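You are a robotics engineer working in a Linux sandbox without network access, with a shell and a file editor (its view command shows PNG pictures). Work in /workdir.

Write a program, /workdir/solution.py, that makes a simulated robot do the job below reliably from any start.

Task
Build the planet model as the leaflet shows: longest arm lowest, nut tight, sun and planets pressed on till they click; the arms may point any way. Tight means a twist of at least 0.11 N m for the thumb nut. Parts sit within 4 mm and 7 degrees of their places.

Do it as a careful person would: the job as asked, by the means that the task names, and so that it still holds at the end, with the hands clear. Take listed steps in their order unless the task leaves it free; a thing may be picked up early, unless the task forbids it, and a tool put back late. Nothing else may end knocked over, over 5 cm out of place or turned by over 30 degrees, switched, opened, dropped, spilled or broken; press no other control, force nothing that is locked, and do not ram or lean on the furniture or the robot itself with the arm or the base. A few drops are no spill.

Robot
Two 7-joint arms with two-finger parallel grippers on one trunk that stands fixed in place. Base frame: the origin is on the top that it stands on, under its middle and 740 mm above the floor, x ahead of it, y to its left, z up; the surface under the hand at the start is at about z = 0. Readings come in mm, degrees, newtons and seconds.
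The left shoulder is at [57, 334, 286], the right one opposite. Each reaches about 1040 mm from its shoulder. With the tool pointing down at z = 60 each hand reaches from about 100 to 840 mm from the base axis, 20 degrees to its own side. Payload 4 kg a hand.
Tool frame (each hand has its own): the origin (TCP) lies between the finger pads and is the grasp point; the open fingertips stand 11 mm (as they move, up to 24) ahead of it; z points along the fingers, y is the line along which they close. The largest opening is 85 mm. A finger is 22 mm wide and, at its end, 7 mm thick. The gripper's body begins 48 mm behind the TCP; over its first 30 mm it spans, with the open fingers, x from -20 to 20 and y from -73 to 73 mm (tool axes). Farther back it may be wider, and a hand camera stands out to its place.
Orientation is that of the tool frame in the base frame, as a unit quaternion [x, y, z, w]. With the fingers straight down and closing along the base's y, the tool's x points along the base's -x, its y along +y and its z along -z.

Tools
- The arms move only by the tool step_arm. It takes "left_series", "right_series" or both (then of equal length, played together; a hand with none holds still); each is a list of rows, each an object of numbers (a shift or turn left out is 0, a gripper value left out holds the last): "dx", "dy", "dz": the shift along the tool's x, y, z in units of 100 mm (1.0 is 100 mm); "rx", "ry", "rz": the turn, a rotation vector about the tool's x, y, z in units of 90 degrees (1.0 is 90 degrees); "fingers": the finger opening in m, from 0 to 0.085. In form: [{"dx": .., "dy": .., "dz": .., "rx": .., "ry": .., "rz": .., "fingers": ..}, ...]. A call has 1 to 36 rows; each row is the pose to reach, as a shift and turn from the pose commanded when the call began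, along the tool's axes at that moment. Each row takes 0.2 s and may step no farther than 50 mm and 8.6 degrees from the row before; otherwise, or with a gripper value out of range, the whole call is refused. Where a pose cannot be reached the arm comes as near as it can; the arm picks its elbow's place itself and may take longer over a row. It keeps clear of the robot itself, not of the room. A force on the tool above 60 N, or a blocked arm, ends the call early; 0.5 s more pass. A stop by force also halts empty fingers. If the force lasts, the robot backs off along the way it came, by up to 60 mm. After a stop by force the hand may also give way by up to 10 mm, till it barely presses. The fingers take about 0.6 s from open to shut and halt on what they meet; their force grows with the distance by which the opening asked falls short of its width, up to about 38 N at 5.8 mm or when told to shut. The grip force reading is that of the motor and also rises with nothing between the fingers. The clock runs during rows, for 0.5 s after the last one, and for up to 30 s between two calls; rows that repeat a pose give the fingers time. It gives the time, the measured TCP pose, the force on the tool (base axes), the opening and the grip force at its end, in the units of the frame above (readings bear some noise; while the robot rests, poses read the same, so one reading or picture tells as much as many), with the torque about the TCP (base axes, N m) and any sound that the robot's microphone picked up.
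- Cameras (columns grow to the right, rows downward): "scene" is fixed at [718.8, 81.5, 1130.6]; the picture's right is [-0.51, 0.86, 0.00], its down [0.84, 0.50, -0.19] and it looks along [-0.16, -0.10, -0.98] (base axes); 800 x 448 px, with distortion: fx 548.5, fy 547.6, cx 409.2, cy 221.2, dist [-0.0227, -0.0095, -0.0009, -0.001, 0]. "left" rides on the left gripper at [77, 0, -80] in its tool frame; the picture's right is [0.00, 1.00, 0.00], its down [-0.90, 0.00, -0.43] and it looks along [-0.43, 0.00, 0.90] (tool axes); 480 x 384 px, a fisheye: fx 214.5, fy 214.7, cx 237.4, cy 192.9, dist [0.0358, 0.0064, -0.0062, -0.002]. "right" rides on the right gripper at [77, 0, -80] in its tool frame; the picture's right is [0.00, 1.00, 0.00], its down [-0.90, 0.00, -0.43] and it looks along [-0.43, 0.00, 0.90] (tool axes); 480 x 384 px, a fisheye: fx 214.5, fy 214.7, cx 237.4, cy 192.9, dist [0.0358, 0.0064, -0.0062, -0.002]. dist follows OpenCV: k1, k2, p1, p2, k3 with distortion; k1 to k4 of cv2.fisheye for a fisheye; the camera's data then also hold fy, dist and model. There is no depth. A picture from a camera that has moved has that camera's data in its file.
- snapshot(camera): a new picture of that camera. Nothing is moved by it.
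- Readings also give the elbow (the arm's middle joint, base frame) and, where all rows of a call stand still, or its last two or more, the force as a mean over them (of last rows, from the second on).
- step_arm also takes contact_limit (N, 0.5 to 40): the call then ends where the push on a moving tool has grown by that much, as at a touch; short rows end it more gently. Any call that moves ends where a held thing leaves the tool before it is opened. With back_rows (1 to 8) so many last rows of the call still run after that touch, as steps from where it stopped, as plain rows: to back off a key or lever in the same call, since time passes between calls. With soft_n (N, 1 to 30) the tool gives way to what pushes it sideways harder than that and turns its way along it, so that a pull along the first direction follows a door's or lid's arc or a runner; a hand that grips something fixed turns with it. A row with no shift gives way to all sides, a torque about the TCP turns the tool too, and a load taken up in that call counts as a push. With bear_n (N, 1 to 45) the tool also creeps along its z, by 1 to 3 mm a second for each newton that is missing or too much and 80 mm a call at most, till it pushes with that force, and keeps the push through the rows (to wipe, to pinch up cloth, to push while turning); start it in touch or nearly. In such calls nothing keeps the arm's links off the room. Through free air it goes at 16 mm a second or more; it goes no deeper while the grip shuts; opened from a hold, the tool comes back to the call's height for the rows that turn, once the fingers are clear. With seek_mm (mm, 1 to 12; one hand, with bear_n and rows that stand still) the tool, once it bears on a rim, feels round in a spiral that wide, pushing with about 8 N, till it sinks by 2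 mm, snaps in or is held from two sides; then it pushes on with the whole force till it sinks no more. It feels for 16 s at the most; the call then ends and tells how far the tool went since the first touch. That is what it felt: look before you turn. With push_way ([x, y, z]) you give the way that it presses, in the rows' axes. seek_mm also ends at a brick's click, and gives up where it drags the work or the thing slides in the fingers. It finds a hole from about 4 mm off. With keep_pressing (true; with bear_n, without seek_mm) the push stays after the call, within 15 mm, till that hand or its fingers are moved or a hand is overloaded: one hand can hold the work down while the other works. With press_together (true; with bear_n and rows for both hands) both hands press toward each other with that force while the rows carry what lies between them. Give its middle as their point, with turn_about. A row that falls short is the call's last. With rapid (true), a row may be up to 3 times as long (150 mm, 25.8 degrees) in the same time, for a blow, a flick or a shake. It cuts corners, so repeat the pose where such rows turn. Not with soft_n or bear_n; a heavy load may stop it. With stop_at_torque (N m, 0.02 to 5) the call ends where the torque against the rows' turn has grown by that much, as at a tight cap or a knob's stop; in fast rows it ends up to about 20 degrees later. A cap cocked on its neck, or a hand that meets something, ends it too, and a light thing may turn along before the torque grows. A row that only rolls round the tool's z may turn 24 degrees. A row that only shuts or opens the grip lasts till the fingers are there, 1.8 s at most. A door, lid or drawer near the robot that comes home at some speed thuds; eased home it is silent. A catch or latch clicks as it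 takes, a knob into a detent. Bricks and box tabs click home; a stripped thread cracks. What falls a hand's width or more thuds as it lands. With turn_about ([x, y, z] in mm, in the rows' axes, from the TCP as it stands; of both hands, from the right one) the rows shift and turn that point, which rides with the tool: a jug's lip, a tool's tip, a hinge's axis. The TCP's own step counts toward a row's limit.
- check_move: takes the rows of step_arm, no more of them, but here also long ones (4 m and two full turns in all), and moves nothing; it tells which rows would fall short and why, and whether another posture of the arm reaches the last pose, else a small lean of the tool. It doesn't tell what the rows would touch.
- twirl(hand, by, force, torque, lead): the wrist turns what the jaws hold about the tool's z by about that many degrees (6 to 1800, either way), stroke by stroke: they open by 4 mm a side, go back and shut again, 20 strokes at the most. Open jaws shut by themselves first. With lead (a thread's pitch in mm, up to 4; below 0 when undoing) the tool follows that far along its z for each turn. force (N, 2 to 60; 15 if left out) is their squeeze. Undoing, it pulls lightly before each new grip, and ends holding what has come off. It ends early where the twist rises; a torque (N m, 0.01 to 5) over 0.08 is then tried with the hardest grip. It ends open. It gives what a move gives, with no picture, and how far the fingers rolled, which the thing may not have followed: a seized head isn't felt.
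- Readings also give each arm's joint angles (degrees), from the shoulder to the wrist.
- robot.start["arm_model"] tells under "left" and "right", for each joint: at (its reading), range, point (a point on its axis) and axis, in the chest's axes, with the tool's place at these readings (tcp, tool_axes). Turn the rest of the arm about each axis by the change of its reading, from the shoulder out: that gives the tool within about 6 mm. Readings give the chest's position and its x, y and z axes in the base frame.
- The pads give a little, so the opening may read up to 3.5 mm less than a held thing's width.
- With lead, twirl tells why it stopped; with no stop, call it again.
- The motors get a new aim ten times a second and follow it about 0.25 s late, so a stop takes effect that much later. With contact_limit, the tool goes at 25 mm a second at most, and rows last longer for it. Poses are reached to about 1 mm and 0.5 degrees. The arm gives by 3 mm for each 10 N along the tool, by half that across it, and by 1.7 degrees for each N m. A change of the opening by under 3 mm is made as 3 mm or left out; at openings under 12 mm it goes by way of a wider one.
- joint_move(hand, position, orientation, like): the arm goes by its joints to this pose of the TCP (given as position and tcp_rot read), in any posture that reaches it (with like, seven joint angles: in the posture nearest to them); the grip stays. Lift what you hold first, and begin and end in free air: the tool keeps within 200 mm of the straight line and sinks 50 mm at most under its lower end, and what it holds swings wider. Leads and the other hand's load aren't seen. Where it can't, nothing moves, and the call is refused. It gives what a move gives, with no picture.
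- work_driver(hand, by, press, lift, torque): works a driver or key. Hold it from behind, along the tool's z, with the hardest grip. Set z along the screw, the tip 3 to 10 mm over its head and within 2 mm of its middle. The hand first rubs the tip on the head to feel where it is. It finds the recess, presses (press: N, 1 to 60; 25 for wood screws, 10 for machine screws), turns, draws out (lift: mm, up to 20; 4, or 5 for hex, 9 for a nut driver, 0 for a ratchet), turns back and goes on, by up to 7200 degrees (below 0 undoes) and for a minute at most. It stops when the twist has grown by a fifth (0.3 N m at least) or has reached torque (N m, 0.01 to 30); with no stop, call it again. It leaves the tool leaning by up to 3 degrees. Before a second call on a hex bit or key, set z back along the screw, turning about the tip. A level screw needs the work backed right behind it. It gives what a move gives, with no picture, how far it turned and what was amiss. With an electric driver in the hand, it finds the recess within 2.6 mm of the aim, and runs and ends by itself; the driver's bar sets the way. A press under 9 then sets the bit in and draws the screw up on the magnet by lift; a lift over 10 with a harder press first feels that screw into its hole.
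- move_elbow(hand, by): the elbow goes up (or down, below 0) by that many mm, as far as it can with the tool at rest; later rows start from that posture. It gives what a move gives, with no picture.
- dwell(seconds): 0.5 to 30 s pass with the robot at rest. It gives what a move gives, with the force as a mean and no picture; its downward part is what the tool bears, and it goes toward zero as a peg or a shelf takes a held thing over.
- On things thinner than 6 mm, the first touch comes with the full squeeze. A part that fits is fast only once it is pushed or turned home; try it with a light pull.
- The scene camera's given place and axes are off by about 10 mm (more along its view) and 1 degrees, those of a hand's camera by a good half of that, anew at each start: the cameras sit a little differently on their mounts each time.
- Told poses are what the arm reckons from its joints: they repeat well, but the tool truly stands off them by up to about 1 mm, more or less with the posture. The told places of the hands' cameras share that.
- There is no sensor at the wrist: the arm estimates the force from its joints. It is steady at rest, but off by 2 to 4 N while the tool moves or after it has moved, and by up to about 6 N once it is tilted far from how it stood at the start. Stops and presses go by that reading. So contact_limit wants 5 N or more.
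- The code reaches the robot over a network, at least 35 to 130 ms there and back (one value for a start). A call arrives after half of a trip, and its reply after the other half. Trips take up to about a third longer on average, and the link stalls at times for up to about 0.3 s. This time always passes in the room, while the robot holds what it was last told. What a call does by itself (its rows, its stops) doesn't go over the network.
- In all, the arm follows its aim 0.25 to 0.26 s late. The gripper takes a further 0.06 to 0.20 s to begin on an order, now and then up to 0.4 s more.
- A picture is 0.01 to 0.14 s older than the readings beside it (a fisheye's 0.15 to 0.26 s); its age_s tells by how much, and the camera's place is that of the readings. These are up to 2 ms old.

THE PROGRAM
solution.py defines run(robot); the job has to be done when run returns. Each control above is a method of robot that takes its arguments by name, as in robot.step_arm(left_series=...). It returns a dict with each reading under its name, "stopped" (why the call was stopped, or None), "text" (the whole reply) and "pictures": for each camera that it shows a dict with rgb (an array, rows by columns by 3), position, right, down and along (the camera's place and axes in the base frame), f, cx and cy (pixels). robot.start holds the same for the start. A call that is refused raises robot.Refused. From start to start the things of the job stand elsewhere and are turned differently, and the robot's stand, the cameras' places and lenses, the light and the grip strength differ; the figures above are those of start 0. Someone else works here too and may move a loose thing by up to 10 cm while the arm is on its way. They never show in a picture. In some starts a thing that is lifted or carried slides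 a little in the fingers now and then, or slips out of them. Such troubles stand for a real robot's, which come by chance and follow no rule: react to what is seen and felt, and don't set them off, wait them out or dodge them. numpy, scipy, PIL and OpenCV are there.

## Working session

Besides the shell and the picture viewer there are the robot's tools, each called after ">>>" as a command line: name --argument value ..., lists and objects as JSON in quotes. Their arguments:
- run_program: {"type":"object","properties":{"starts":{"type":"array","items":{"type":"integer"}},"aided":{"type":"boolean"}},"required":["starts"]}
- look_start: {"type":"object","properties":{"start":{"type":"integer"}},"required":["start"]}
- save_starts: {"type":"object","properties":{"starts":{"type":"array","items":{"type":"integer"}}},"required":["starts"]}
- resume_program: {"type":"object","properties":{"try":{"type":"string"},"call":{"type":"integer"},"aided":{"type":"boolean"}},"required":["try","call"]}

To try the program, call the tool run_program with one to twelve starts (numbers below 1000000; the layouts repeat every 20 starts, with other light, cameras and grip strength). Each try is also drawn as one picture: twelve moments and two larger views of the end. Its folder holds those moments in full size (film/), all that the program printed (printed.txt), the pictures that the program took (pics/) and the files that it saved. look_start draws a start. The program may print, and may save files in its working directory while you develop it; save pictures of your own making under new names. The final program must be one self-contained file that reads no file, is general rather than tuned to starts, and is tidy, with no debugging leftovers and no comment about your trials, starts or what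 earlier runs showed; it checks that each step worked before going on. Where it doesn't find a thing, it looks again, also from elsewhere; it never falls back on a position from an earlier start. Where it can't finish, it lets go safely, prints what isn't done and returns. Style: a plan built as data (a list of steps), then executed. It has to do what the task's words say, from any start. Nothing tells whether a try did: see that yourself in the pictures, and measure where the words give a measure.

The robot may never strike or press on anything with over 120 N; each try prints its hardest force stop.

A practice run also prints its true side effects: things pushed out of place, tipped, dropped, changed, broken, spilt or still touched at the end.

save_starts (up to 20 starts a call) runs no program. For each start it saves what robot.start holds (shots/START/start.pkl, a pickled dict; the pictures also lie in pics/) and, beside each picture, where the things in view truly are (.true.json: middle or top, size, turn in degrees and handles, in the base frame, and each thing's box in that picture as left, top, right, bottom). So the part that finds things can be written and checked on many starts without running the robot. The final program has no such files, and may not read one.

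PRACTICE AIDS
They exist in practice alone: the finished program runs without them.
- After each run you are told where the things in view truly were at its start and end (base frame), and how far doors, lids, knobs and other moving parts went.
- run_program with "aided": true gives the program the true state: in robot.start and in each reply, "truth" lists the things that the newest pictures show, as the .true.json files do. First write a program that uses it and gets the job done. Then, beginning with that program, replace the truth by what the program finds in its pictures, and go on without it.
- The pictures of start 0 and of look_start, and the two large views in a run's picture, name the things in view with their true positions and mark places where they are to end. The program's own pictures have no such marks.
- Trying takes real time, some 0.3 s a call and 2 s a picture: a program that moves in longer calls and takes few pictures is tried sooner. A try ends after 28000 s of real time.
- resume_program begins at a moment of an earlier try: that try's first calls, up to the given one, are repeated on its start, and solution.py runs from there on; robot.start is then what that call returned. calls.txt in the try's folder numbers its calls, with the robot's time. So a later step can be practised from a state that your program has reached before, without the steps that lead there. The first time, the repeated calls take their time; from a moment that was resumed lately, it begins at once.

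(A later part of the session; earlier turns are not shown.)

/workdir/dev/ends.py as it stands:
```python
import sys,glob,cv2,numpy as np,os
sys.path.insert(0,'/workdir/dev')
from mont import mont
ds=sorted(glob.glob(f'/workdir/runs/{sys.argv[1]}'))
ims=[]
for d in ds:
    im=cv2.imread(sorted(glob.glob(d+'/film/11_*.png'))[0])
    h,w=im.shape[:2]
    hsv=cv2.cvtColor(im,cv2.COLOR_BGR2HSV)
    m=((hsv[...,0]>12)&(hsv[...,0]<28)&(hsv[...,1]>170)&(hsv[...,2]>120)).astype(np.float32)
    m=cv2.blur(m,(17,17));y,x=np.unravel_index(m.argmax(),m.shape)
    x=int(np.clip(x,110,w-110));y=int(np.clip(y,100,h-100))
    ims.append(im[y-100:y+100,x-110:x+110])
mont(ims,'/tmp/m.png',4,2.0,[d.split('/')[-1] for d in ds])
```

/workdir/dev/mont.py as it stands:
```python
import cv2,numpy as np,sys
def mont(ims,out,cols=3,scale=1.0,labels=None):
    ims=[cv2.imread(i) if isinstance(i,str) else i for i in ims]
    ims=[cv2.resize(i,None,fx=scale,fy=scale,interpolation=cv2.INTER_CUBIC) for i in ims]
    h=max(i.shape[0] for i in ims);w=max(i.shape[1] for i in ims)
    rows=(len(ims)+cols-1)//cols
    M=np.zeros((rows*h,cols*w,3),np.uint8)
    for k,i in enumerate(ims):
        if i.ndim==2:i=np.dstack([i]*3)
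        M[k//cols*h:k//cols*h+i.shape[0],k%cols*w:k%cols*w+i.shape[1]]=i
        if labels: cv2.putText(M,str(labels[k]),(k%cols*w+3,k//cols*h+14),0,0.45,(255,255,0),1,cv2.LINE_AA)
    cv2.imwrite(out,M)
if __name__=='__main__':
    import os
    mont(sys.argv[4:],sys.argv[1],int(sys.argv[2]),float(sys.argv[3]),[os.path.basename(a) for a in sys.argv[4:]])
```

>>> run_program --starts '[170,171,172,173,174,175,176,177,178,179]'

```text
start 170: the program ran to its end; ended at 1877 s after 1328 calls; force stops 0; side effects: none; picture: runs/045_start170/film.png
truly, at the start (base frame, mm): planet model base middle [480.0, 80.0, 74.0], turned 90.0 degrees; planet arm middle [379.0, -185.0, 52.0], turned 90.0 degrees; planet arm middle [437.0, -151.0, 47.0], turned -90.0 degrees; planet arm middle [456.0, -389.0, 39.0], turned -83.0 degrees; planet arm middle [553.0, -119.0, 38.0], turned -90.0 degrees; planet arm middle [584.0, -391.0, 26.0], turned -123.0 degrees; planet arm middle [379.0, 242.0, 29.0], turned 90.0 degrees; planet arm middle [333.0, 367.0, 25.0], turned -167.0 degrees; planet arm middle [643.0, -27.0, 20.0], turned 11.0 degrees; brass collar middle [644.0, 364.0, 14.0], turned -150.0 degrees; model neptune ball middle [308.0, 232.0, 10.0], turned 138.0 degrees; model uranus ball middle [506.0, 288.0, 18.0], turned -58.0 degrees; model saturn ball middle [446.0, 343.0, 20.0], turned 158.0 degrees; model jupiter ball middle [497.0, 227.0, 23.0], turned 174.0 degrees; model mars ball middle [459.0, 442.0, 16.0], turned -54.0 degrees; model earth ball middle [385.0, 471.0, 17.0], turned 60.0 degrees
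truly, at the end (base frame, mm): planet model base middle [480.0, 80.0, 74.0], turned 90.0 degrees; planet arm middle [414.0, 15.0, 72.0], turned -135.0 degrees; planet arm middle [466.0, 0.0, 76.0], turned -100.0 degrees; planet arm middle [423.0, 49.0, 81.0], turned -151.0 degrees; planet arm middle [499.0, 35.0, 85.0], turned -67.0 degrees; planet arm middle [516.0, 73.0, 90.0], turned -12.0 degrees; planet arm middle [462.0, 100.0, 94.0], turned 133.0 degrees; planet arm middle [471.0, 65.0, 99.0], turned -122.0 degrees; planet arm middle [486.0, 86.0, 103.0], turned 48.0 degrees; brass collar middle [480.0, 80.0, 106.0], turned 120.0 degrees; model neptune ball middle [335.0, -64.0, 120.0], turned 158.0 degrees; model uranus ball middle [449.0, -98.0, 120.0], turned 42.0 degrees; model saturn ball middle [349.0, 8.0, 122.0], turned -42.0 degrees; model jupiter ball middle [525.0, -27.0, 125.0], turned -55.0 degrees; model mars ball middle [570.0, 61.0, 117.0], turned -175.0 degrees; model earth ball middle [431.0, 134.0, 119.0], turned -30.0 degrees
1877 end 1328 calls 191 views

start 171: the program ran to its end; ended at 1710 s after 1155 calls; force stops 0; side effects: none; picture: runs/045_start171/film.png
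truly, at the start (base frame, mm): planet model base middle [480.0, -20.0, 74.0], turned 90.0 degrees; planet arm middle [379.0, -285.0, 52.0], turned 90.0 degrees; planet arm middle [437.0, -251.0, 47.0], turned -90.0 degrees; planet arm middle [464.0, -524.0, 35.0], turned -76.0 degrees; planet arm middle [553.0, -219.0, 38.0], turned -90.0 degrees; planet arm middle [563.0, -332.0, 34.0], turned -179.0 degrees; planet arm middle [379.0, 142.0, 29.0], turned 90.0 degrees; planet arm middle [301.0, 333.0, 20.0], turned -176.0 degrees; planet arm middle [642.0, -217.0, 20.0], turned -155.0 degrees; brass collar middle [661.0, 207.0, 10.0], turned -118.0 degrees; model neptune ball middle [434.0, 92.0, 18.0], turned -105.0 degrees; model uranus ball middle [582.0, 379.0, 18.0], turned 98.0 degrees; model saturn ball middle [323.0, 240.0, 12.0], turned 48.0 degrees; model jupiter ball middle [606.0, 168.0, 23.0], turned 49.0 degrees; model mars ball middle [389.0, 250.0, 15.0], turned -6.0 degrees; model earth ball middle [420.0, 310.0, 17.0], turned 149.0 degrees
truly, at the end (base frame, mm): planet model base middle [480.0, -20.0, 74.0], turned 90.0 degrees; planet arm middle [413.0, -84.0, 72.0], turned -136.0 degrees; planet arm middle [501.0, 58.0, 76.0], turned 75.0 degrees; planet arm middle [460.0, -82.0, 81.0], turned -108.0 degrees; planet arm middle [432.0, -23.0, 85.0], turned -177.0 degrees; planet arm middle [494.0, -54.0, 90.0], turned -68.0 degrees; planet arm middle [489.0, 6.0, 94.0], turned 72.0 degrees; planet arm middle [470.0, -34.0, 99.0], turned -125.0 degrees; planet arm middle [488.0, -22.0, 103.0], turned -18.0 degrees; brass collar middle [480.0, -20.0, 106.0], turned -153.0 degrees; model neptune ball middle [333.0, -162.0, 120.0], turned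 -155.0 degrees; model uranus ball middle [526.0, 155.0, 120.0], turned -23.0 degrees; model saturn ball middle [433.0, -162.0, 122.0], turned 118.0 degrees; model jupiter ball middle [364.0, -27.0, 125.0], turned 76.0 degrees; model mars ball middle [514.0, -105.0, 117.0], turned -37.0 degrees; model earth ball middle [503.0, 49.0, 119.0], turned -21.0 degrees
1710 end 1155 calls 180 views

start 172: the program ran to its end; ended at 1747 s after 1210 calls; force stops 0; side effects: none; picture: runs/045_start172/film.png
truly, at the start (base frame, mm): planet model base middle [480.0, 80.0, 74.0], turned 90.0 degrees; planet arm middle [379.0, -185.0, 52.0], turned 90.0 degrees; planet arm middle [437.0, -151.0, 47.0], turned -90.0 degrees; planet arm middle [495.0, -213.0, 43.0], turned 90.0 degrees; planet arm middle [621.0, -222.0, 48.0], turned -157.0 degrees; planet arm middle [614.0, -380.0, 26.0], turned -24.0 degrees; planet arm middle [379.0, 242.0, 29.0], turned 90.0 degrees; planet arm middle [290.0, 301.0, 17.0], turned -4.0 degrees; planet arm middle [647.0, -64.0, 22.0], turned 170.0 degrees; brass collar middle [525.0, 282.0, 14.0], turned -88.0 degrees; model neptune ball middle [449.0, 360.0, 18.0], turned 150.0 degrees; model uranus ball middle [639.0, 262.0, 18.0], turned -32.0 degrees; model saturn ball middle [239.0, 400.0, 12.0], turned 1.0 degrees; model jupiter ball middle [605.0, 318.0, 23.0], turned 147.0 degrees; model mars ball middle [372.0, 455.0, 15.0], turned 90.0 degrees; model earth ball middle [430.0, 210.0, 17.0], turned -163.0 degrees
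truly, at the end (base frame, mm): planet model base middle [480.0, 80.0, 74.0], turned 90.0 degrees; planet arm middle [514.0, -6.0, 72.0], turned -68.0 degrees; planet arm middle [456.0, 3.0, 76.0], turned -107.0 degrees; planet arm middle [416.0, 95.0, 81.0], turned 167.0 degrees; planet arm middle [495.0, 34.0, 85.0], turned -73.0 degrees; planet arm middle [453.0, 56.0, 90.0], turned -137.0 degrees; planet arm middle [491.0, 105.0, 94.0], turned 67.0 degrees; planet arm middle [464.0, 88.0, 99.0], turned 155.0 degrees; planet arm middle [486.0, 75.0, 103.0], turned -42.0 degrees; brass collar middle [480.0, 81.0, 106.0], turned -151.0 degrees; model neptune ball middle [556.0, -111.0, 120.0], turned -100.0 degrees; model uranus ball middle [427.0, -92.0, 120.0], turned 37.0 degrees; model saturn ball middle [334.0, 114.0, 122.0], turned -99.0 degrees; model jupiter ball middle [515.0, -30.0, 125.0], turned -63.0 degrees; model mars ball middle [413.0, 17.0, 117.0], turned 150.0 degrees; model earth ball middle [509.0, 148.0, 119.0], turned -154.0 degrees
340   the dial's rings are not to be seen
1747 end 1210 calls 182 views

start 173: the program ran to its end; ended at 2048 s after 1359 calls; force stops 0; side effects: none; picture: runs/045_start173/film.png
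truly, at the start (base frame, mm): planet model base middle [480.0, -20.0, 74.0], turned 90.0 degrees; planet arm middle [379.0, -285.0, 52.0], turned 90.0 degrees; planet arm middle [437.0, -251.0, 47.0], turned -90.0 degrees; planet arm middle [495.0, -312.0, 43.0], turned 90.0 degrees; planet arm middle [553.0, -219.0, 38.0], turned -90.0 degrees; planet arm middle [479.0, -487.0, 26.0], turned -146.0 degrees; planet arm middle [329.0, 71.0, 27.0], turned 91.0 degrees; planet arm middle [434.0, 289.0, 25.0], turned -71.0 degrees; planet arm middle [641.0, -193.0, 20.0], turned 59.0 degrees; brass collar middle [641.0, 23.0, 14.0], turned 165.0 degrees; model neptune ball middle [349.0, 349.0, 18.0], turned 161.0 degrees; model uranus ball middle [510.0, 205.0, 18.0], turned -159.0 degrees; model saturn ball middle [390.0, 182.0, 20.0], turned -75.0 degrees; model jupiter ball middle [539.0, 369.0, 23.0], turned -50.0 degrees; model mars ball middle [426.0, 109.0, 15.0], turned -99.0 degrees; model earth ball middle [299.0, 220.0, 9.0], turned -159.0 degrees
truly, at the end (base frame, mm): planet model base middle [480.0, -20.0, 74.0], turned 90.0 degrees; planet arm middle [532.0, 57.0, 72.0], turned 56.0 degrees; planet arm middle [454.0, -97.0, 76.0], turned -108.0 degrees; planet arm middle [422.0, -50.0, 81.0], turned -153.0 degrees; planet arm middle [492.0, -67.0, 85.0], turned -76.0 degrees; planet arm middle [460.0, -50.0, 90.0], turned -124.0 degrees; planet arm middle [455.0, -10.0, 94.0], turned 159.0 degrees; planet arm middle [498.0, -21.0, 99.0], turned -4.0 degrees; planet arm middle [480.0, -11.0, 103.0], turned 92.0 degrees; brass collar middle [480.0, -20.0, 106.0], turned 67.0 degrees; model neptune ball middle [595.0, 150.0, 120.0], turned -78.0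 degrees; model uranus ball middle [423.0, -192.0, 120.0], turned 142.0 degrees; model saturn ball middle [347.0, -89.0, 122.0], turned 25.0 degrees; model jupiter ball middle [508.0, -133.0, 125.0], turned -9.0 degrees; model mars ball middle [428.0, -96.0, 117.0], turned -149.0 degrees; model earth ball middle [412.0, 6.0, 119.0], turned 51.0 degrees
985   the fingers shut to 0 mm instead of holding Earth
1204   the right hand did not get there: stopped in row 8 (right hand): the held thing left the tool; the commanded pose is now the measured one
1207   Earth slipped out of the fingers
1208   the right hand did not get there: stopped in row 1 (right hand): the held thing left the tool; the commanded pose is now the measured one
2048 end 1359 calls 208 views

start 174: the program ran to its end; ended at 2407 s after 1568 calls; force stops 0; side effects: none; picture: runs/045_start174/film.png
truly, at the start (base frame, mm): planet model base middle [467.0, 0.0, 74.0], turned 45.0 degrees; planet arm middle [208.0, -116.0, 52.0], turned 45.0 degrees; planet arm middle [273.0, -133.0, 47.0], turned -135.0 degrees; planet arm middle [270.0, -217.0, 43.0], turned 45.0 degrees; planet arm middle [378.0, -192.0, 38.0], turned -135.0 degrees; planet arm middle [235.0, -369.0, 34.0], turned -140.0 degrees; planet arm middle [494.0, 208.0, 29.0], turned 30.0 degrees; planet arm middle [606.0, 282.0, 25.0], turned 45.0 degrees; planet arm middle [423.0, -283.0, 21.0], turned 139.0 degrees; brass collar middle [654.0, -32.0, 14.0], turned 57.0 degrees; model neptune ball middle [520.0, 365.0, 10.0], turned -159.0 degrees; model uranus ball middle [610.0, 52.0, 18.0], turned -123.0 degrees; model saturn ball middle [606.0, 169.0, 20.0], turned 45.0 degrees; model jupiter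 ball middle [566.0, 90.0, 23.0], turned -31.0 degrees; model mars ball middle [684.0, 291.0, 15.0], turned 14.0 degrees; model earth ball middle [391.0, 154.0, 9.0], turned -144.0 degrees
truly, at the end (base frame, mm): planet model base middle [467.0, 0.0, 74.0], turned 45.0 degrees; planet arm middle [509.0, -82.0, 72.0], turned -63.0 degrees; planet arm middle [391.0, -29.0, 76.0], turned -159.0 degrees; planet arm middle [407.0, 27.0, 81.0], turned 156.0 degrees; planet arm middle [437.0, -38.0, 85.0], turned -127.0 degrees; planet arm middle [484.0, -32.0, 90.0], turned -63.0 degrees; planet arm middle [463.0, 27.0, 94.0], turned 97.0 degrees; planet arm middle [449.0, -1.0, 99.0], turned -175.0 degrees; planet arm middle [475.0, 0.0, 103.0], turned 1.0 degrees; brass collar middle [467.0, 0.0, 106.0], turned 53.0 degrees; model neptune ball middle [559.0, -182.0, 120.0], turned -109.0 degrees; model uranus ball middle [298.0, -65.0, 120.0], turned -44.0 degrees; model saturn ball middle [329.0, 60.0, 122.0], turned 3.0 degrees; model jupiter ball middle [396.0, -92.0, 125.0], turned 69.0 degrees; model mars ball middle [509.0, -81.0, 117.0], turned 5.0 degrees; model earth ball middle [457.0, 73.0, 119.0], turned -97.0 degrees
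2407 end 1568 calls 211 views

start 175: the program ran to its end; ended at 1976 s after 1306 calls; force stops 0; side effects: none; picture: runs/045_start175/film.png
truly, at the start (base frame, mm): planet model base middle [480.0, 80.0, 74.0], turned 90.0 degrees; planet arm middle [379.0, -185.0, 52.0], turned 90.0 degrees; planet arm middle [437.0, -151.0, 47.0], turned -90.0 degrees; planet arm middle [495.0, -213.0, 43.0], turned 90.0 degrees; planet arm middle [553.0, -119.0, 38.0], turned -90.0 degrees; planet arm middle [617.0, -287.0, 34.0], turned 55.0 degrees; planet arm middle [349.0, 148.0, 29.0], turned 82.0 degrees; planet arm middle [424.0, 451.0, 25.0], turned -2.0 degrees; planet arm middle [639.0, -27.0, 20.0], turned 14.0 degrees; brass collar middle [623.0, 446.0, 14.0], turned -120.0 degrees; model neptune ball middle [379.0, 252.0, 18.0], turned -12.0 degrees; model uranus ball middle [675.0, 114.0, 9.0], turned -164.0 degrees; model saturn ball middle [202.0, 344.0, 12.0], turned 11.0 degrees; model jupiter ball middle [569.0, 381.0, 23.0], turned 75.0 degrees; model mars ball middle [290.0, 342.0, 7.0], turned 98.0 degrees; model earth ball middle [455.0, 274.0, 17.0], turned 51.0 degrees
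truly, at the end (base frame, mm): planet model base middle [480.0, 80.0, 74.0], turned 90.0 degrees; planet arm middle [418.0, 12.0, 72.0], turned -132.0 degrees; planet arm middle [455.0, 3.0, 76.0], turned -108.0 degrees; planet arm middle [545.0, 70.0, 81.0], turned -9.0 degrees; planet arm middle [494.0, 34.0, 85.0], turned -73.0 degrees; planet arm middle [473.0, 116.0, 90.0], turned 102.0 degrees; planet arm middle [453.0, 82.0, 94.0], turned 176.0 degrees; planet arm middle [498.0, 83.0, 99.0], turned 10.0 degrees; planet arm middle [479.0, 72.0, 103.0], turned -101.0 degrees; brass collar middle [480.0, 80.0, 106.0], turned -11.0 degrees; model neptune ball middle [342.0, -71.0, 120.0], turned 109.0 degrees; model uranus ball middle [424.0, -92.0, 120.0], turned -118.0 degrees; model saturn ball middle [629.0, 57.0, 122.0], turned -159.0 degrees; model jupiter ball middle [514.0, -31.0, 125.0], turned -165.0 degrees; model mars ball middle [461.0, 170.0, 117.0], turned 47.0 degrees; model earth ball middle [408.0, 85.0, 119.0], turned 140.0 degrees
301   the right hand did not get there: stopped in row 1 (right hand): the held thing left the tool; the commanded pose is now the measured one
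305   Saturn arm slipped out of the fingers
1976 end 1306 calls 195 views

start 176: the program ran to its end; ended at 2259 s after 1495 calls; force stops 0; side effects: none; picture: runs/045_start176/film.png
truly, at the start (base frame, mm): planet model base middle [467.0, 0.0, 74.0], turned 45.0 degrees; planet arm middle [208.0, -116.0, 52.0], turned 45.0 degrees; planet arm middle [273.0, -133.0, 47.0], turned -135.0 degrees; planet arm middle [270.0, -217.0, 43.0], turned 45.0 degrees; planet arm middle [378.0, -192.0, 38.0], turned -135.0 degrees; planet arm middle [209.0, -372.0, 26.0], turned 127.0 degrees; planet arm middle [500.0, 193.0, 29.0], turned -155.0 degrees; planet arm middle [621.0, 360.0, 25.0], turned 129.0 degrees; planet arm middle [495.0, -191.0, 20.0], turned -78.0 degrees; brass collar middle [535.0, -98.0, 14.0], turned 47.0 degrees; model neptune ball middle [701.0, 293.0, 18.0], turned -22.0 degrees; model uranus ball middle [650.0, -42.0, 18.0], turned -54.0 degrees; model saturn ball middle [624.0, 177.0, 20.0], turned 173.0 degrees; model jupiter ball middle [825.0, 264.0, 14.0], turned -125.0 degrees; model mars ball middle [674.0, 240.0, 15.0], turned -86.0 degrees; model earth ball middle [468.0, 367.0, 9.0], turned -122.0 degrees
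truly, at the end (base frame, mm): planet model base middle [466.0, 0.0, 74.0], turned 45.0 degrees; planet arm middle [553.0, 34.0, 72.0], turned 21.0 degrees; planet arm middle [390.0, -30.0, 76.0], turned -159.0 degrees; planet arm middle [508.0, 50.0, 81.0], turned 50.0 degrees; planet arm middle [437.0, -39.0, 85.0], turned -127.0 degrees; planet arm middle [460.0, 36.0, 90.0], turned 100.0 degrees; planet arm middle [439.0, 2.0, 94.0], turned 174.0 degrees; planet arm middle [481.0, 9.0, 99.0], turned 33.0 degrees; planet arm middle [465.0, -9.0, 103.0], turned -99.0 degrees; brass collar middle [466.0, 0.0, 106.0], turned -1.0 degrees; model neptune ball middle [657.0, 74.0, 120.0], turned 122.0 degrees; model uranus ball middle [297.0, -66.0, 120.0], turned -75.0 degrees; model saturn ball middle [563.0, 114.0, 122.0], turned 155.0 degrees; model jupiter ball middle [397.0, -93.0, 125.0], turned -77.0 degrees; model mars ball middle [450.0, 90.0, 117.0], turned 166.0 degrees; model earth ball middle [394.0, 7.0, 119.0], turned -110.0 degrees
470   the fingers shut to 0 mm instead of holding Mars arm
2258 end 1495 calls 203 views

start 177: the program ran to its end; ended at 1687 s after 1139 calls; force stops 0; side effects: none; picture: runs/045_start177/film.png
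truly, at the start (base frame, mm): planet model base middle [480.0, -20.0, 74.0], turned 90.0 degrees; planet arm middle [379.0, -285.0, 52.0], turned 90.0 degrees; planet arm middle [437.0, -251.0, 47.0], turned -90.0 degrees; planet arm middle [494.0, -464.0, 43.0], turned -64.0 degrees; planet arm middle [553.0, -219.0, 38.0], turned -90.0 degrees; planet arm middle [611.0, -341.0, 34.0], turned 90.0 degrees; planet arm middle [379.0, 142.0, 29.0], turned 90.0 degrees; planet arm middle [379.0, 278.0, 25.0], turned 90.0 degrees; planet arm middle [622.0, -217.0, 20.0], turned -90.0 degrees; brass collar middle [477.0, 293.0, 14.0], turned 113.0 degrees; model neptune ball middle [375.0, 349.0, 18.0], turned -165.0 degrees; model uranus ball middle [497.0, 243.0, 18.0], turned 78.0 degrees; model saturn ball middle [344.0, 46.0, 20.0], turned -138.0 degrees; model jupiter ball middle [590.0, 323.0, 23.0], turned 69.0 degrees; model mars ball middle [281.0, 270.0, 7.0], turned -21.0 degrees; model earth ball middle [351.0, -118.0, 17.0], turned 43.0 degrees
truly, at the end (base frame, mm): planet model base middle [480.0, -20.0, 74.0], turned 90.0 degrees; planet arm middle [565.0, -56.0, 72.0], turned -23.0 degrees; planet arm middle [456.0, -97.0, 76.0], turned -107.0 degrees; planet arm middle [545.0, -14.0, 81.0], turned 5.0 degrees; planet arm middle [492.0, -67.0, 85.0], turned -75.0 degrees; planet arm middle [444.0, -29.0, 90.0], turned -166.0 degrees; planet arm middle [470.0, 6.0, 94.0], turned 110.0 degrees; planet arm middle [496.0, -25.0, 99.0], turned -18.0 degrees; planet arm middle [476.0, -27.0, 103.0], turned -120.0 degrees; brass collar middle [480.0, -20.0, 106.0], turned 24.0 degrees; model neptune ball middle [668.0, -101.0, 120.0], turned -165.0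 degrees; model uranus ball middle [426.0, -192.0, 120.0], turned 147.0 degrees; model saturn ball middle [629.0, -7.0, 122.0], turned -165.0 degrees; model jupiter ball middle [510.0, -132.0, 125.0], turned -40.0 degrees; model mars ball middle [391.0, -43.0, 117.0], turned -45.0 degrees; model earth ball middle [454.0, 49.0, 119.0], turned -15.0 degrees
1083   Mars has been moved
1687 end 1139 calls 181 views

start 178: the program ran to its end; ended at 3034 s after 2069 calls; force stops 0; side effects: none; picture: runs/045_start178/film.png
truly, at the start (base frame, mm): planet model base middle [480.0, -20.0, 74.0], turned 90.0 degrees; planet arm middle [317.0, -374.0, 46.0], turned -89.0 degrees; planet arm middle [437.0, -251.0, 47.0], turned -90.0 degrees; planet arm middle [530.0, -524.0, 35.0], turned -106.0 degrees; planet arm middle [553.0, -219.0, 38.0], turned -90.0 degrees; planet arm middle [611.0, -342.0, 34.0], turned 90.0 degrees; planet arm middle [410.0, 156.0, 29.0], turned 38.0 degrees; planet arm middle [389.0, 284.0, 25.0], turned -177.0 degrees; planet arm middle [662.0, -141.0, 18.0], turned 22.0 degrees; brass collar middle [665.0, 198.0, 10.0], turned -86.0 degrees; model neptune ball middle [368.0, 342.0, 18.0], turned -28.0 degrees; model uranus ball middle [574.0, 333.0, 18.0], turned -35.0 degrees; model saturn ball middle [209.0, 287.0, 12.0], turned 138.0 degrees; model jupiter ball middle [605.0, -64.0, 23.0], turned -53.0 degrees; model mars ball middle [295.0, 208.0, 7.0], turned -176.0 degrees; model earth ball middle [420.0, 373.0, 17.0], turned -50.0 degrees
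truly, at the end (base frame, mm): planet model base middle [478.0, -18.0, 74.0], turned 92.0 degrees; planet arm middle [516.0, 67.0, 72.0], turned 66.0 degrees; planet arm middle [430.0, -84.0, 76.0], turned -126.0 degrees; planet arm middle [418.0, -43.0, 81.0], turned -158.0 degrees; planet arm middle [475.0, -66.0, 85.0], turned -93.0 degrees; planet arm middle [443.0, -7.0, 90.0], turned 163.0 degrees; planet arm middle [477.0, 9.0, 94.0], turned 92.0 degrees; planet arm middle [466.0, -31.0, 99.0], turned -134.0 degrees; planet arm middle [486.0, -22.0, 103.0], turned -28.0 degrees; brass collar middle [478.0, -18.0, 106.0], turned -145.0 degrees; model neptune ball middle [562.0, 169.0, 120.0], turned 151.0 degrees; model uranus ball middle [371.0, -164.0, 120.0], turned -45.0 degrees; model saturn ball middle [339.0, -74.0, 122.0], turned -150.0 degrees; model jupiter ball middle [471.0, -134.0, 125.0], turned 137.0 degrees; model mars ball middle [390.0, 9.0, 117.0], turned 137.0 degrees; model earth ball middle [476.0, 55.0, 119.0], turned 105.0 degrees
307   the right hand did not get there: stopped in row 2 (right hand): the held thing left the tool; the commanded pose is now the measured one
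310   Saturn arm slipped out of the fingers
311   the right hand did not get there: stopped in row 1 (right hand): the held thing left the tool; the commanded pose is now the measured one
421   the right hand did not get there: stopped in row 2 (right hand): the held thing left the tool; the commanded pose is now the measured one
425   Mars arm slipped out of the fingers
1008   Mercury slipped out of the fingers
1268   Mercury is nowhere to be seen
3034 end 2069 calls 281 views

start 179: the program ran to its end; ended at 2239 s after 1543 calls; force stops 0; side effects: none; picture: runs/045_start179/film.png
truly, at the start (base frame, mm): planet model base middle [430.0, -70.0, 74.0], turned 90.0 degrees; planet arm middle [329.0, -335.0, 52.0], turned 90.0 degrees; planet arm middle [387.0, -301.0, 47.0], turned -90.0 degrees; planet arm middle [454.0, -542.0, 38.0], turned -64.0 degrees; planet arm middle [503.0, -269.0, 38.0], turned -90.0 degrees; planet arm middle [561.0, -392.0, 34.0], turned 90.0 degrees; planet arm middle [329.0, 92.0, 29.0], turned 90.0 degrees; planet arm middle [323.0, 246.0, 25.0], turned -173.0 degrees; planet arm middle [580.0, 16.0, 20.0], turned 83.0 degrees; brass collar middle [606.0, 140.0, 11.0], turned -157.0 degrees; model neptune ball middle [246.0, 216.0, 10.0], turned -122.0 degrees; model uranus ball middle [460.0, 359.0, 10.0], turned 124.0 degrees; model saturn ball middle [409.0, 148.0, 20.0], turned 90.0 degrees; model jupiter ball middle [546.0, -49.0, 23.0], turned 95.0 degrees; model mars ball middle [358.0, 168.0, 15.0], turned 176.0 degrees; model earth ball middle [403.0, 42.0, 17.0], turned 50.0 degrees
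truly, at the end (base frame, mm): planet model base middle [430.0, -70.0, 74.0], turned 90.0 degrees; planet arm middle [476.0, 10.0, 72.0], turned 60.0 degrees; planet arm middle [405.0, -147.0, 76.0], turned -108.0 degrees; planet arm middle [485.0, -104.0, 81.0], turned -31.0 degrees; planet arm middle [441.0, -117.0, 85.0], turned -76.0 degrees; planet arm middle [405.0, -97.0, 90.0], turned -133.0 degrees; planet arm middle [404.0, -60.0, 94.0], turned 159.0 degrees; planet arm middle [444.0, -80.0, 99.0], turned -37.0 degrees; planet arm middle [430.0, -61.0, 103.0], turned 91.0 degrees; model neptune ball middle [533.0, 107.0, 120.0], turned 121.0 degrees; model uranus ball middle [374.0, -242.0, 120.0], turned -84.0 degrees; model saturn ball middle [558.0, -148.0, 122.0], turned -103.0 degrees; model jupiter ball middle [457.0, -183.0, 125.0], turned -179.0 degrees; model mars ball middle [367.0, -137.0, 117.0], turned -162.0 degrees; model earth ball middle [361.0, -44.0, 119.0], turned -49.0 degrees; model venus ball middle [473.0, -102.0, 118.0], turned 126.0 degrees
1588   the right hand did not get there: stopped in row 1 (right hand): the held thing left the tool; the commanded pose is now the measured one
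1591   Neptune slipped out of the fingers
2239 end 1543 calls 217 views
```

```bash
cd /workdir/dev; python3 pt.py 045 | cut -c1-200 | head -60; python3 ends.py '045_*' && echo OK; for s in 170 171 172 173 174 175 176 177 178 179; do echo $s $(grep -c "NOT done" ../runs/045_start$s/printed.txt) $(grep -c "done:" ../runs/045_start$s/log.txt); done
```

```text
Neptune s170 g180 -0N:0.1 7N:-5.7 10N:-7.9!
Neptune s171 g180 3N:-3.1 8N:-4.9 11N:-6.8!
Neptune s172 g180 2N:-3.7 8N:-5.5 10N:-7.0
Neptune s173 g180 2N:-5.0!
Neptune s174 g170 1N:-1.4 5N:-5.5!
Neptune s175 g180 4N:-2.0 6N:-4.6 10N:-7.1!
Neptune s176 g180 2N:-3.8 6N:-6.2 10N:-8.5
Neptune s177 g160 3N:-2.4 7N:-3.8 10N:-5.9!
Neptune s178 g180 1N:-3.4!
Neptune s179 g180 4N:-3.4 6N:-4.8 11N:-7.1!
Uranus s170 g180 4N:-3.8 6N:-5.4!
Uranus s171 g180 3N:-3.4 7N:-4.8 12N:-7.3!
Uranus s172 g180 4N:-2.8 7N:-5.2!
Uranus s173 g180 4N:-3.9 8N:-5.1 11N:-7.1!
Uranus s174 g180 1N:-3.2 7N:-6.0!
Uranus s175 g180 3N:-3.4 7N:-5.8!
Uranus s176 g180 3N:0.7 5N:-3.9 10N:-6.7!
Uranus s177 g180 3N:-3.2 7N:-4.9 11N:-6.9 13N:-8.2!
Uranus s178 g180 4N:-3.4 8N:-4.6 12N:-6.4 14N:-7.2
Uranus s179 g180 3N:-2.3 8N:-3.7 11N:-6.3!
Saturn s170 g178 4N:-0.5 8N:-1.9 12N:-3.4 16N:-5.3!
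Saturn s171 g180 3N:0.4 6N:-2.2 12N:-4.1 15N:-5.9!
Saturn s172 g173 4N:-0.6 8N:-2.7 12N:-4.7 16N:-5.4 21N:-6.6 21N:-6.8
Saturn s173 g180 4N:-2.2 8N:-3.2 12N:-4.1 15N:-5.9 20N:-7.4!
Saturn s174 g177 1N:4.6 6N:0.3 S2N:-3.6!
Saturn s175 g149 1N:-0.5 7N:-2.0 12N:-3.9 15N:-5.1!
Saturn s176 g177 2N:-0.4 7N:-2.8 12N:-4.4 16N:-6.1 20N:-7.8 20N:-8.8
Saturn s177 g178 1N:-0.7 7N:-3.0 12N:-4.8 15N:-6.3!
Saturn s178 g179 0N:0.3 8N:-2.0 12N:-3.3 15N:-4.5 20N:-6.1!
Saturn s179 g179 4N:-0.9 9N:-2.4 12N:-3.7 15N:-5.5 19N:-7.7 22N:-8.3
Jupiter s170 g180 4N:-1.3 8N:-2.2 13N:-3.3 16N:-4.1 20N:-5.2 24N:-6.3!
Jupiter s171 g180 2N:-0.5 8N:-2.0 12N:-2.5 17N:-3.9!
Jupiter s172 g180 3N:-1.0 8N:-2.1 12N:-3.3 16N:-4.3 21N:-5.2 25N:-6.2!
Jupiter s173 g180 2N:-1.4 8N:-2.3 12N:-3.2 16N:-4.3 19N:-5.4 25N:-6.6!
Jupiter s174 g180 1N:-0.4 8N:-2.6 11N:-4.0 17N:-5.4!
Jupiter s175 g180 3N:-0.6 8N:-2.3 13N:-3.1 16N:-4.4 20N:-5.6!
Jupiter s176 g180 3N:-0.3 9N:-1.8 12N:-2.6 16N:-3.8 20N:-4.6 24N:-5.3
Jupiter s177 g180 3N:-0.9 8N:-2.1 12N:-3.4 16N:-4.4 20N:-5.7!
Jupiter s178 g180 2N:-1.0 9N:-2.1 12N:-2.7 17N:-3.9 20N:-4.8 23N:-5.6
Jupiter s179 g180 4N:1.5 8N:0.8 S5N:-3.5 12N:-5.4 16N:-6.5!
Mars s170 g180 4N:-0.7 7N:-1.9 12N:-3.6!
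Mars s171 g180 2N:-0.9 8N:-3.0 13N:-3.8 17N:-4.3 19N:-5.5!
Mars s172 g180 4N:-0.6 8N:-2.0 13N:-3.3!
Mars s173 g180 4N:-0.9 9N:-2.3 12N:-3.5!
Mars s174 g180 2N:-1.1 7N:-2.4 12N:-3.9!
Mars s175 g170 3N:-0.8!
Mars s176 g180 0N:-1.3!
Mars s177 g135 2N:7.6 8N:6.2 S1N:1.3!
Mars s178 g180 3N:0.1 8N:-2.3 12N:-2.8 17N:-4.5!
Mars s179 g180 2N:-1.3!
Earth s170 g180 3N:0.1 8N:-0.9 13N:-2.1!
Earth s171 g180 3N:-0.4 8N:-1.7 12N:-2.8!
Earth s172 g180 2N:-0.2 8N:-1.4 13N:-2.5!
Earth s173 g180 4N:-0.5 10N:-1.8 12N:-2.1 17N:-3.1!
Earth s174 g180 4N:-0.6 7N:-2.0!
Earth s175 g180 2N:0.9 8N:-0.4 12N:-1.7!
Earth s176 g180 2N:-0.3 8N:-1.8 12N:-2.9!
Earth s177 g180 2N:-0.4 9N:-1.5 12N:-2.7!
Earth s178 g180 3N:0.1 8N:-1.4 12N:-2.6!
Earth s179 g180 2N:1.2 9N:-0.3 13N:-1.2!
OK
170 0 21
171 0 21
172 0 21
173 0 21
174 0 21
175 0 21
176 0 21
177 0 21
178 0 21
179 0 21
```

View /tmp/m.png

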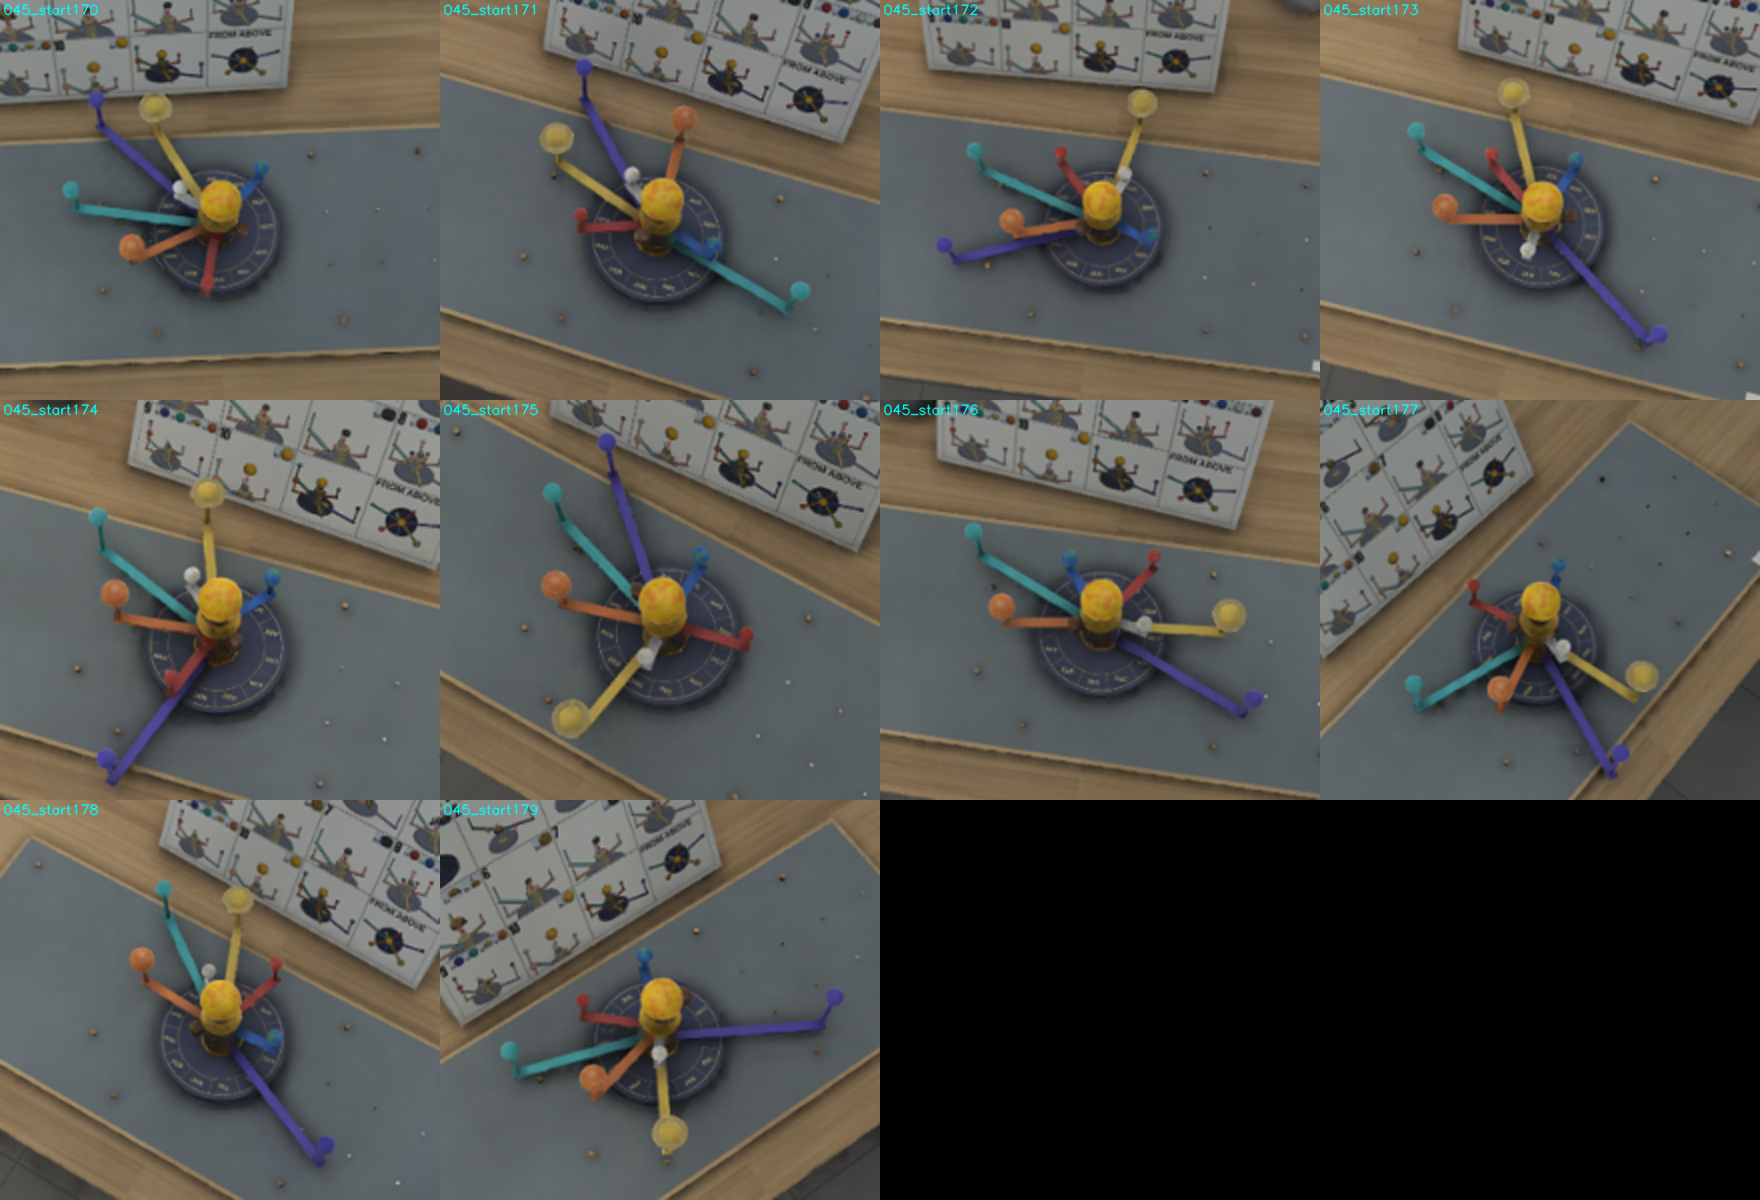

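```bash
cd /workdir/dev; cat lg.sh; ./lg.sh 045_start178 990 1420 | cut -c1-220 | head -90
```

```text
#!/bin/bash
# lg.sh run from to [full]
f=$(ls -d /workdir/runs/$1/ | head -1)log.txt
awk -v a=${2:-0} -v b=${3:-99999} '$1+0>=a && $1+0<=b' $f | sed -e 's/\[\[.*\]\]//' -e "s/{'[lr][a-z_]*': /{/" -e 's/  */ /g' | if [ -z "$4" ]; then grep -v " #\| view "; else cat; fi | cut -c1-${W:-220}
996 = fit_in_hand Mercury v108 -> 0.27 <[-2.9 0. 20.9] tilt59@-180 x@-165> (0.0s)
1008 PRINT Mercury slipped out of the fingers
1011 = is_on Mercury -> False (0.0s)
1011 > pick Mercury
1011 > locate Mercury
1011 > search_for Mercury
1024 keys {'heard': 'thud'}
1032 search Mercury scores 0.68 0.32 0.31 q 0.71 <[308.9 65.4 7.5] tilt0@-180 x@-0>
1032 = search_for Mercury -> None (0.8s)
1032 = choose_grasp Mercury -> [10.03 left <[308.9 65.4 26. ] tilt180@0 x@0> 14.60] (0.1s)
1046 search Mercury scores 0.50 0.50 0.48 q 0.31 0.29 0.29 0.30 0.27 0.22 0.27 0.20 None
1046 search Mercury scores 0.21 q None
1046 > search_for Mercury
1053 search Mercury scores 0.61 0.32 0.32 q 0.28 0.26 0.28 0.31 0.30 0.25 0.21 0.20 None
1053 search Mercury scores q None
1125 search Mercury scores 0.55 0.38 0.37 q 0.38 0.40 0.29 0.34 0.20 0.40 0.47 0.33 None
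1125 search Mercury scores q None
1268 search Mercury scores 0.47 0.43 0.43 q 0.29 0.34 0.41 0.30 0.38 0.42 0.41 0.39 None
1268 search Mercury scores q None
1268 PRINT Mercury is nowhere to be seen
1281 = is_on Mercury -> False (0.0s)
1281 > pick Mercury
1281 > locate Mercury
1281 > search_for Mercury
1290 search Mercury scores 0.58 0.34 0.32 q 0.68 <[307.6 64.7 8.5] tilt0@34 x@-0>
1290 = search_for Mercury -> None (0.7s)
1290 = choose_grasp Mercury -> [11.25 left <[307.6 64.7 27. ] tilt180@0 x@15> 14.60] (0.1s)
1303 search Mercury scores 0.59 0.36 0.26 q 0.44 <[307. 65.8 4.9] tilt0@176 x@0>
1303 = find_socket Mercury [v152 v153] -> [ 0.8 -0.1 0.59] (0.0s)
1303 = locate Mercury -> [v152 v153] <[307. 65.8 7. ] tilt126@173 x@161> (1.2s)
1303 = choose_grasp Mercury -> [131.10 left <[307. 65.8 25.5] tilt180@0 x@-7> 14.60] (0.2s)
1311 = pick Mercury -> None <[-0.1 -0. 19.9] tilt54@180 x@-168>14.8 (1.6s)
1311 > inspect_socket Mercury
1322 = fit_in_hand Mercury v155 -> 0.76 <[-0.5 -0. 19.2] tilt54@180 x@-168> (0.0s)
1334 = find_socket Mercury [v156] -> None (0.0s)
1334 = inspect_socket Mercury -> None <[-0.5 -0. 19.2] tilt54@180 x@0> (0.6s)
1334 > set_down Mercury
1334 = choose_grasp Mercury -> [86.49 left <[439.5 167.8 34. ] tilt135@60 x@60> 14.60] (0.4s)
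1334 = choose_grasp Mercury -> [89.54 left <[446.3 172.8 35.6] tilt160@113 x@113> 14.60] (0.4s)
1334 = choose_grasp Mercury -> [85.32 left <[450. 178.9 35.8] tilt148@-157 x@23> 14.60] (0.2s)
1334 = choose_grasp Mercury -> [77.55 left <[441.7 201.9 34. ] tilt135@73 x@73> 14.60] (0.2s)
1334 = choose_grasp Mercury -> [87.17 left <[445.9 215.7 35.6] tilt160@-107 x@73> 14.60] (0.2s)
1334 = choose_grasp Mercury -> [86.98 right <[435.6 206.9 34. ] tilt135@28 x@28> 14.60] (0.3s)
1334 = choose_grasp Mercury -> [78.10 left <[442.5 236.7 34. ] tilt135@78 x@-102> 14.60] (0.2s)
1334 = choose_grasp Mercury -> [86.72 left <[445.5 250.8 35.6] tilt160@-102 x@-102> 14.60] (0.2s)
1334 = choose_grasp Mercury -> [80.93 left <[436.1 241.1 34. ] tilt135@33 x@-147> 14.60] (0.2s)
1334 = choose_grasp Mercury -> [75.92 left <[477.7 236.6 34. ] tilt135@79 x@79> 14.60] (0.2s)
1334 = choose_grasp Mercury -> [87.08 left <[480.8 252.3 35.8] tilt148@-101 x@79> 14.60] (0.2s)
1334 = choose_grasp Mercury -> [79.31 left <[471.2 241. 34. ] tilt135@34 x@-146> 14.60] (0.2s)
1334 = choose_grasp Mercury -> [96.47 right <[438.9 282.4 35.8] tilt148@-7 x@173> 14.60] (0.3s)
1334 = choose_grasp Mercury -> [67.92 left <[442.8 267. 30.7] tilt120@83 x@83> 14.60] (0.1s)
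1334 = choose_grasp Mercury -> [86.44 left <[445.2 285.8 35.6] tilt160@-97 x@83> 14.60] (0.1s)
1334 = choose_grasp Mercury -> [95.95 right <[405.5 282.2 35.6] tilt160@-8 x@-8> 14.60] (0.2s)
1334 = choose_grasp Mercury -> [69.26 left <[407.7 267.1 30.7] tilt120@82 x@82> 14.60] (0.1s)
1366 = set_down Mercury -> None <[444.6 281.8 15.3] tilt90@-97 x@-107> (5.4s)
1366 > pick Mercury
1366 > locate Mercury
1366 = choose_grasp Mercury -> [62.25 left <[443.1 268.9 29.7] tilt120@83 x@83> 14.60] (0.1s)
1375 search Mercury scores 0.81 0.35 0.35 q 0.61 <[446.4 274.2 16.1] tilt0@-177 x@0>
1375 = find_socket Mercury [v157 v158] -> [0.36 0.26 0.9 ] (0.0s)
1375 = locate Mercury -> [v157 v158] <[446.4 274.2 16.1] tilt154@-144 x@-105> (0.5s)
1375 = choose_grasp Mercury -> [141.20 left <[439.3 269.1 33.4] tilt135@36 x@-144> 14.60] (0.3s)
1397 = pick Mercury -> None <[ 6.4 0. 18.9] tilt71@0 x@-66>14.4 (1.0s)
1397 > inspect_socket Mercury
1411 = fit_in_hand Mercury v160 -> 0.81 <[ 5.9 -0. 18.3] tilt71@0 x@-66> (0.0s)
```

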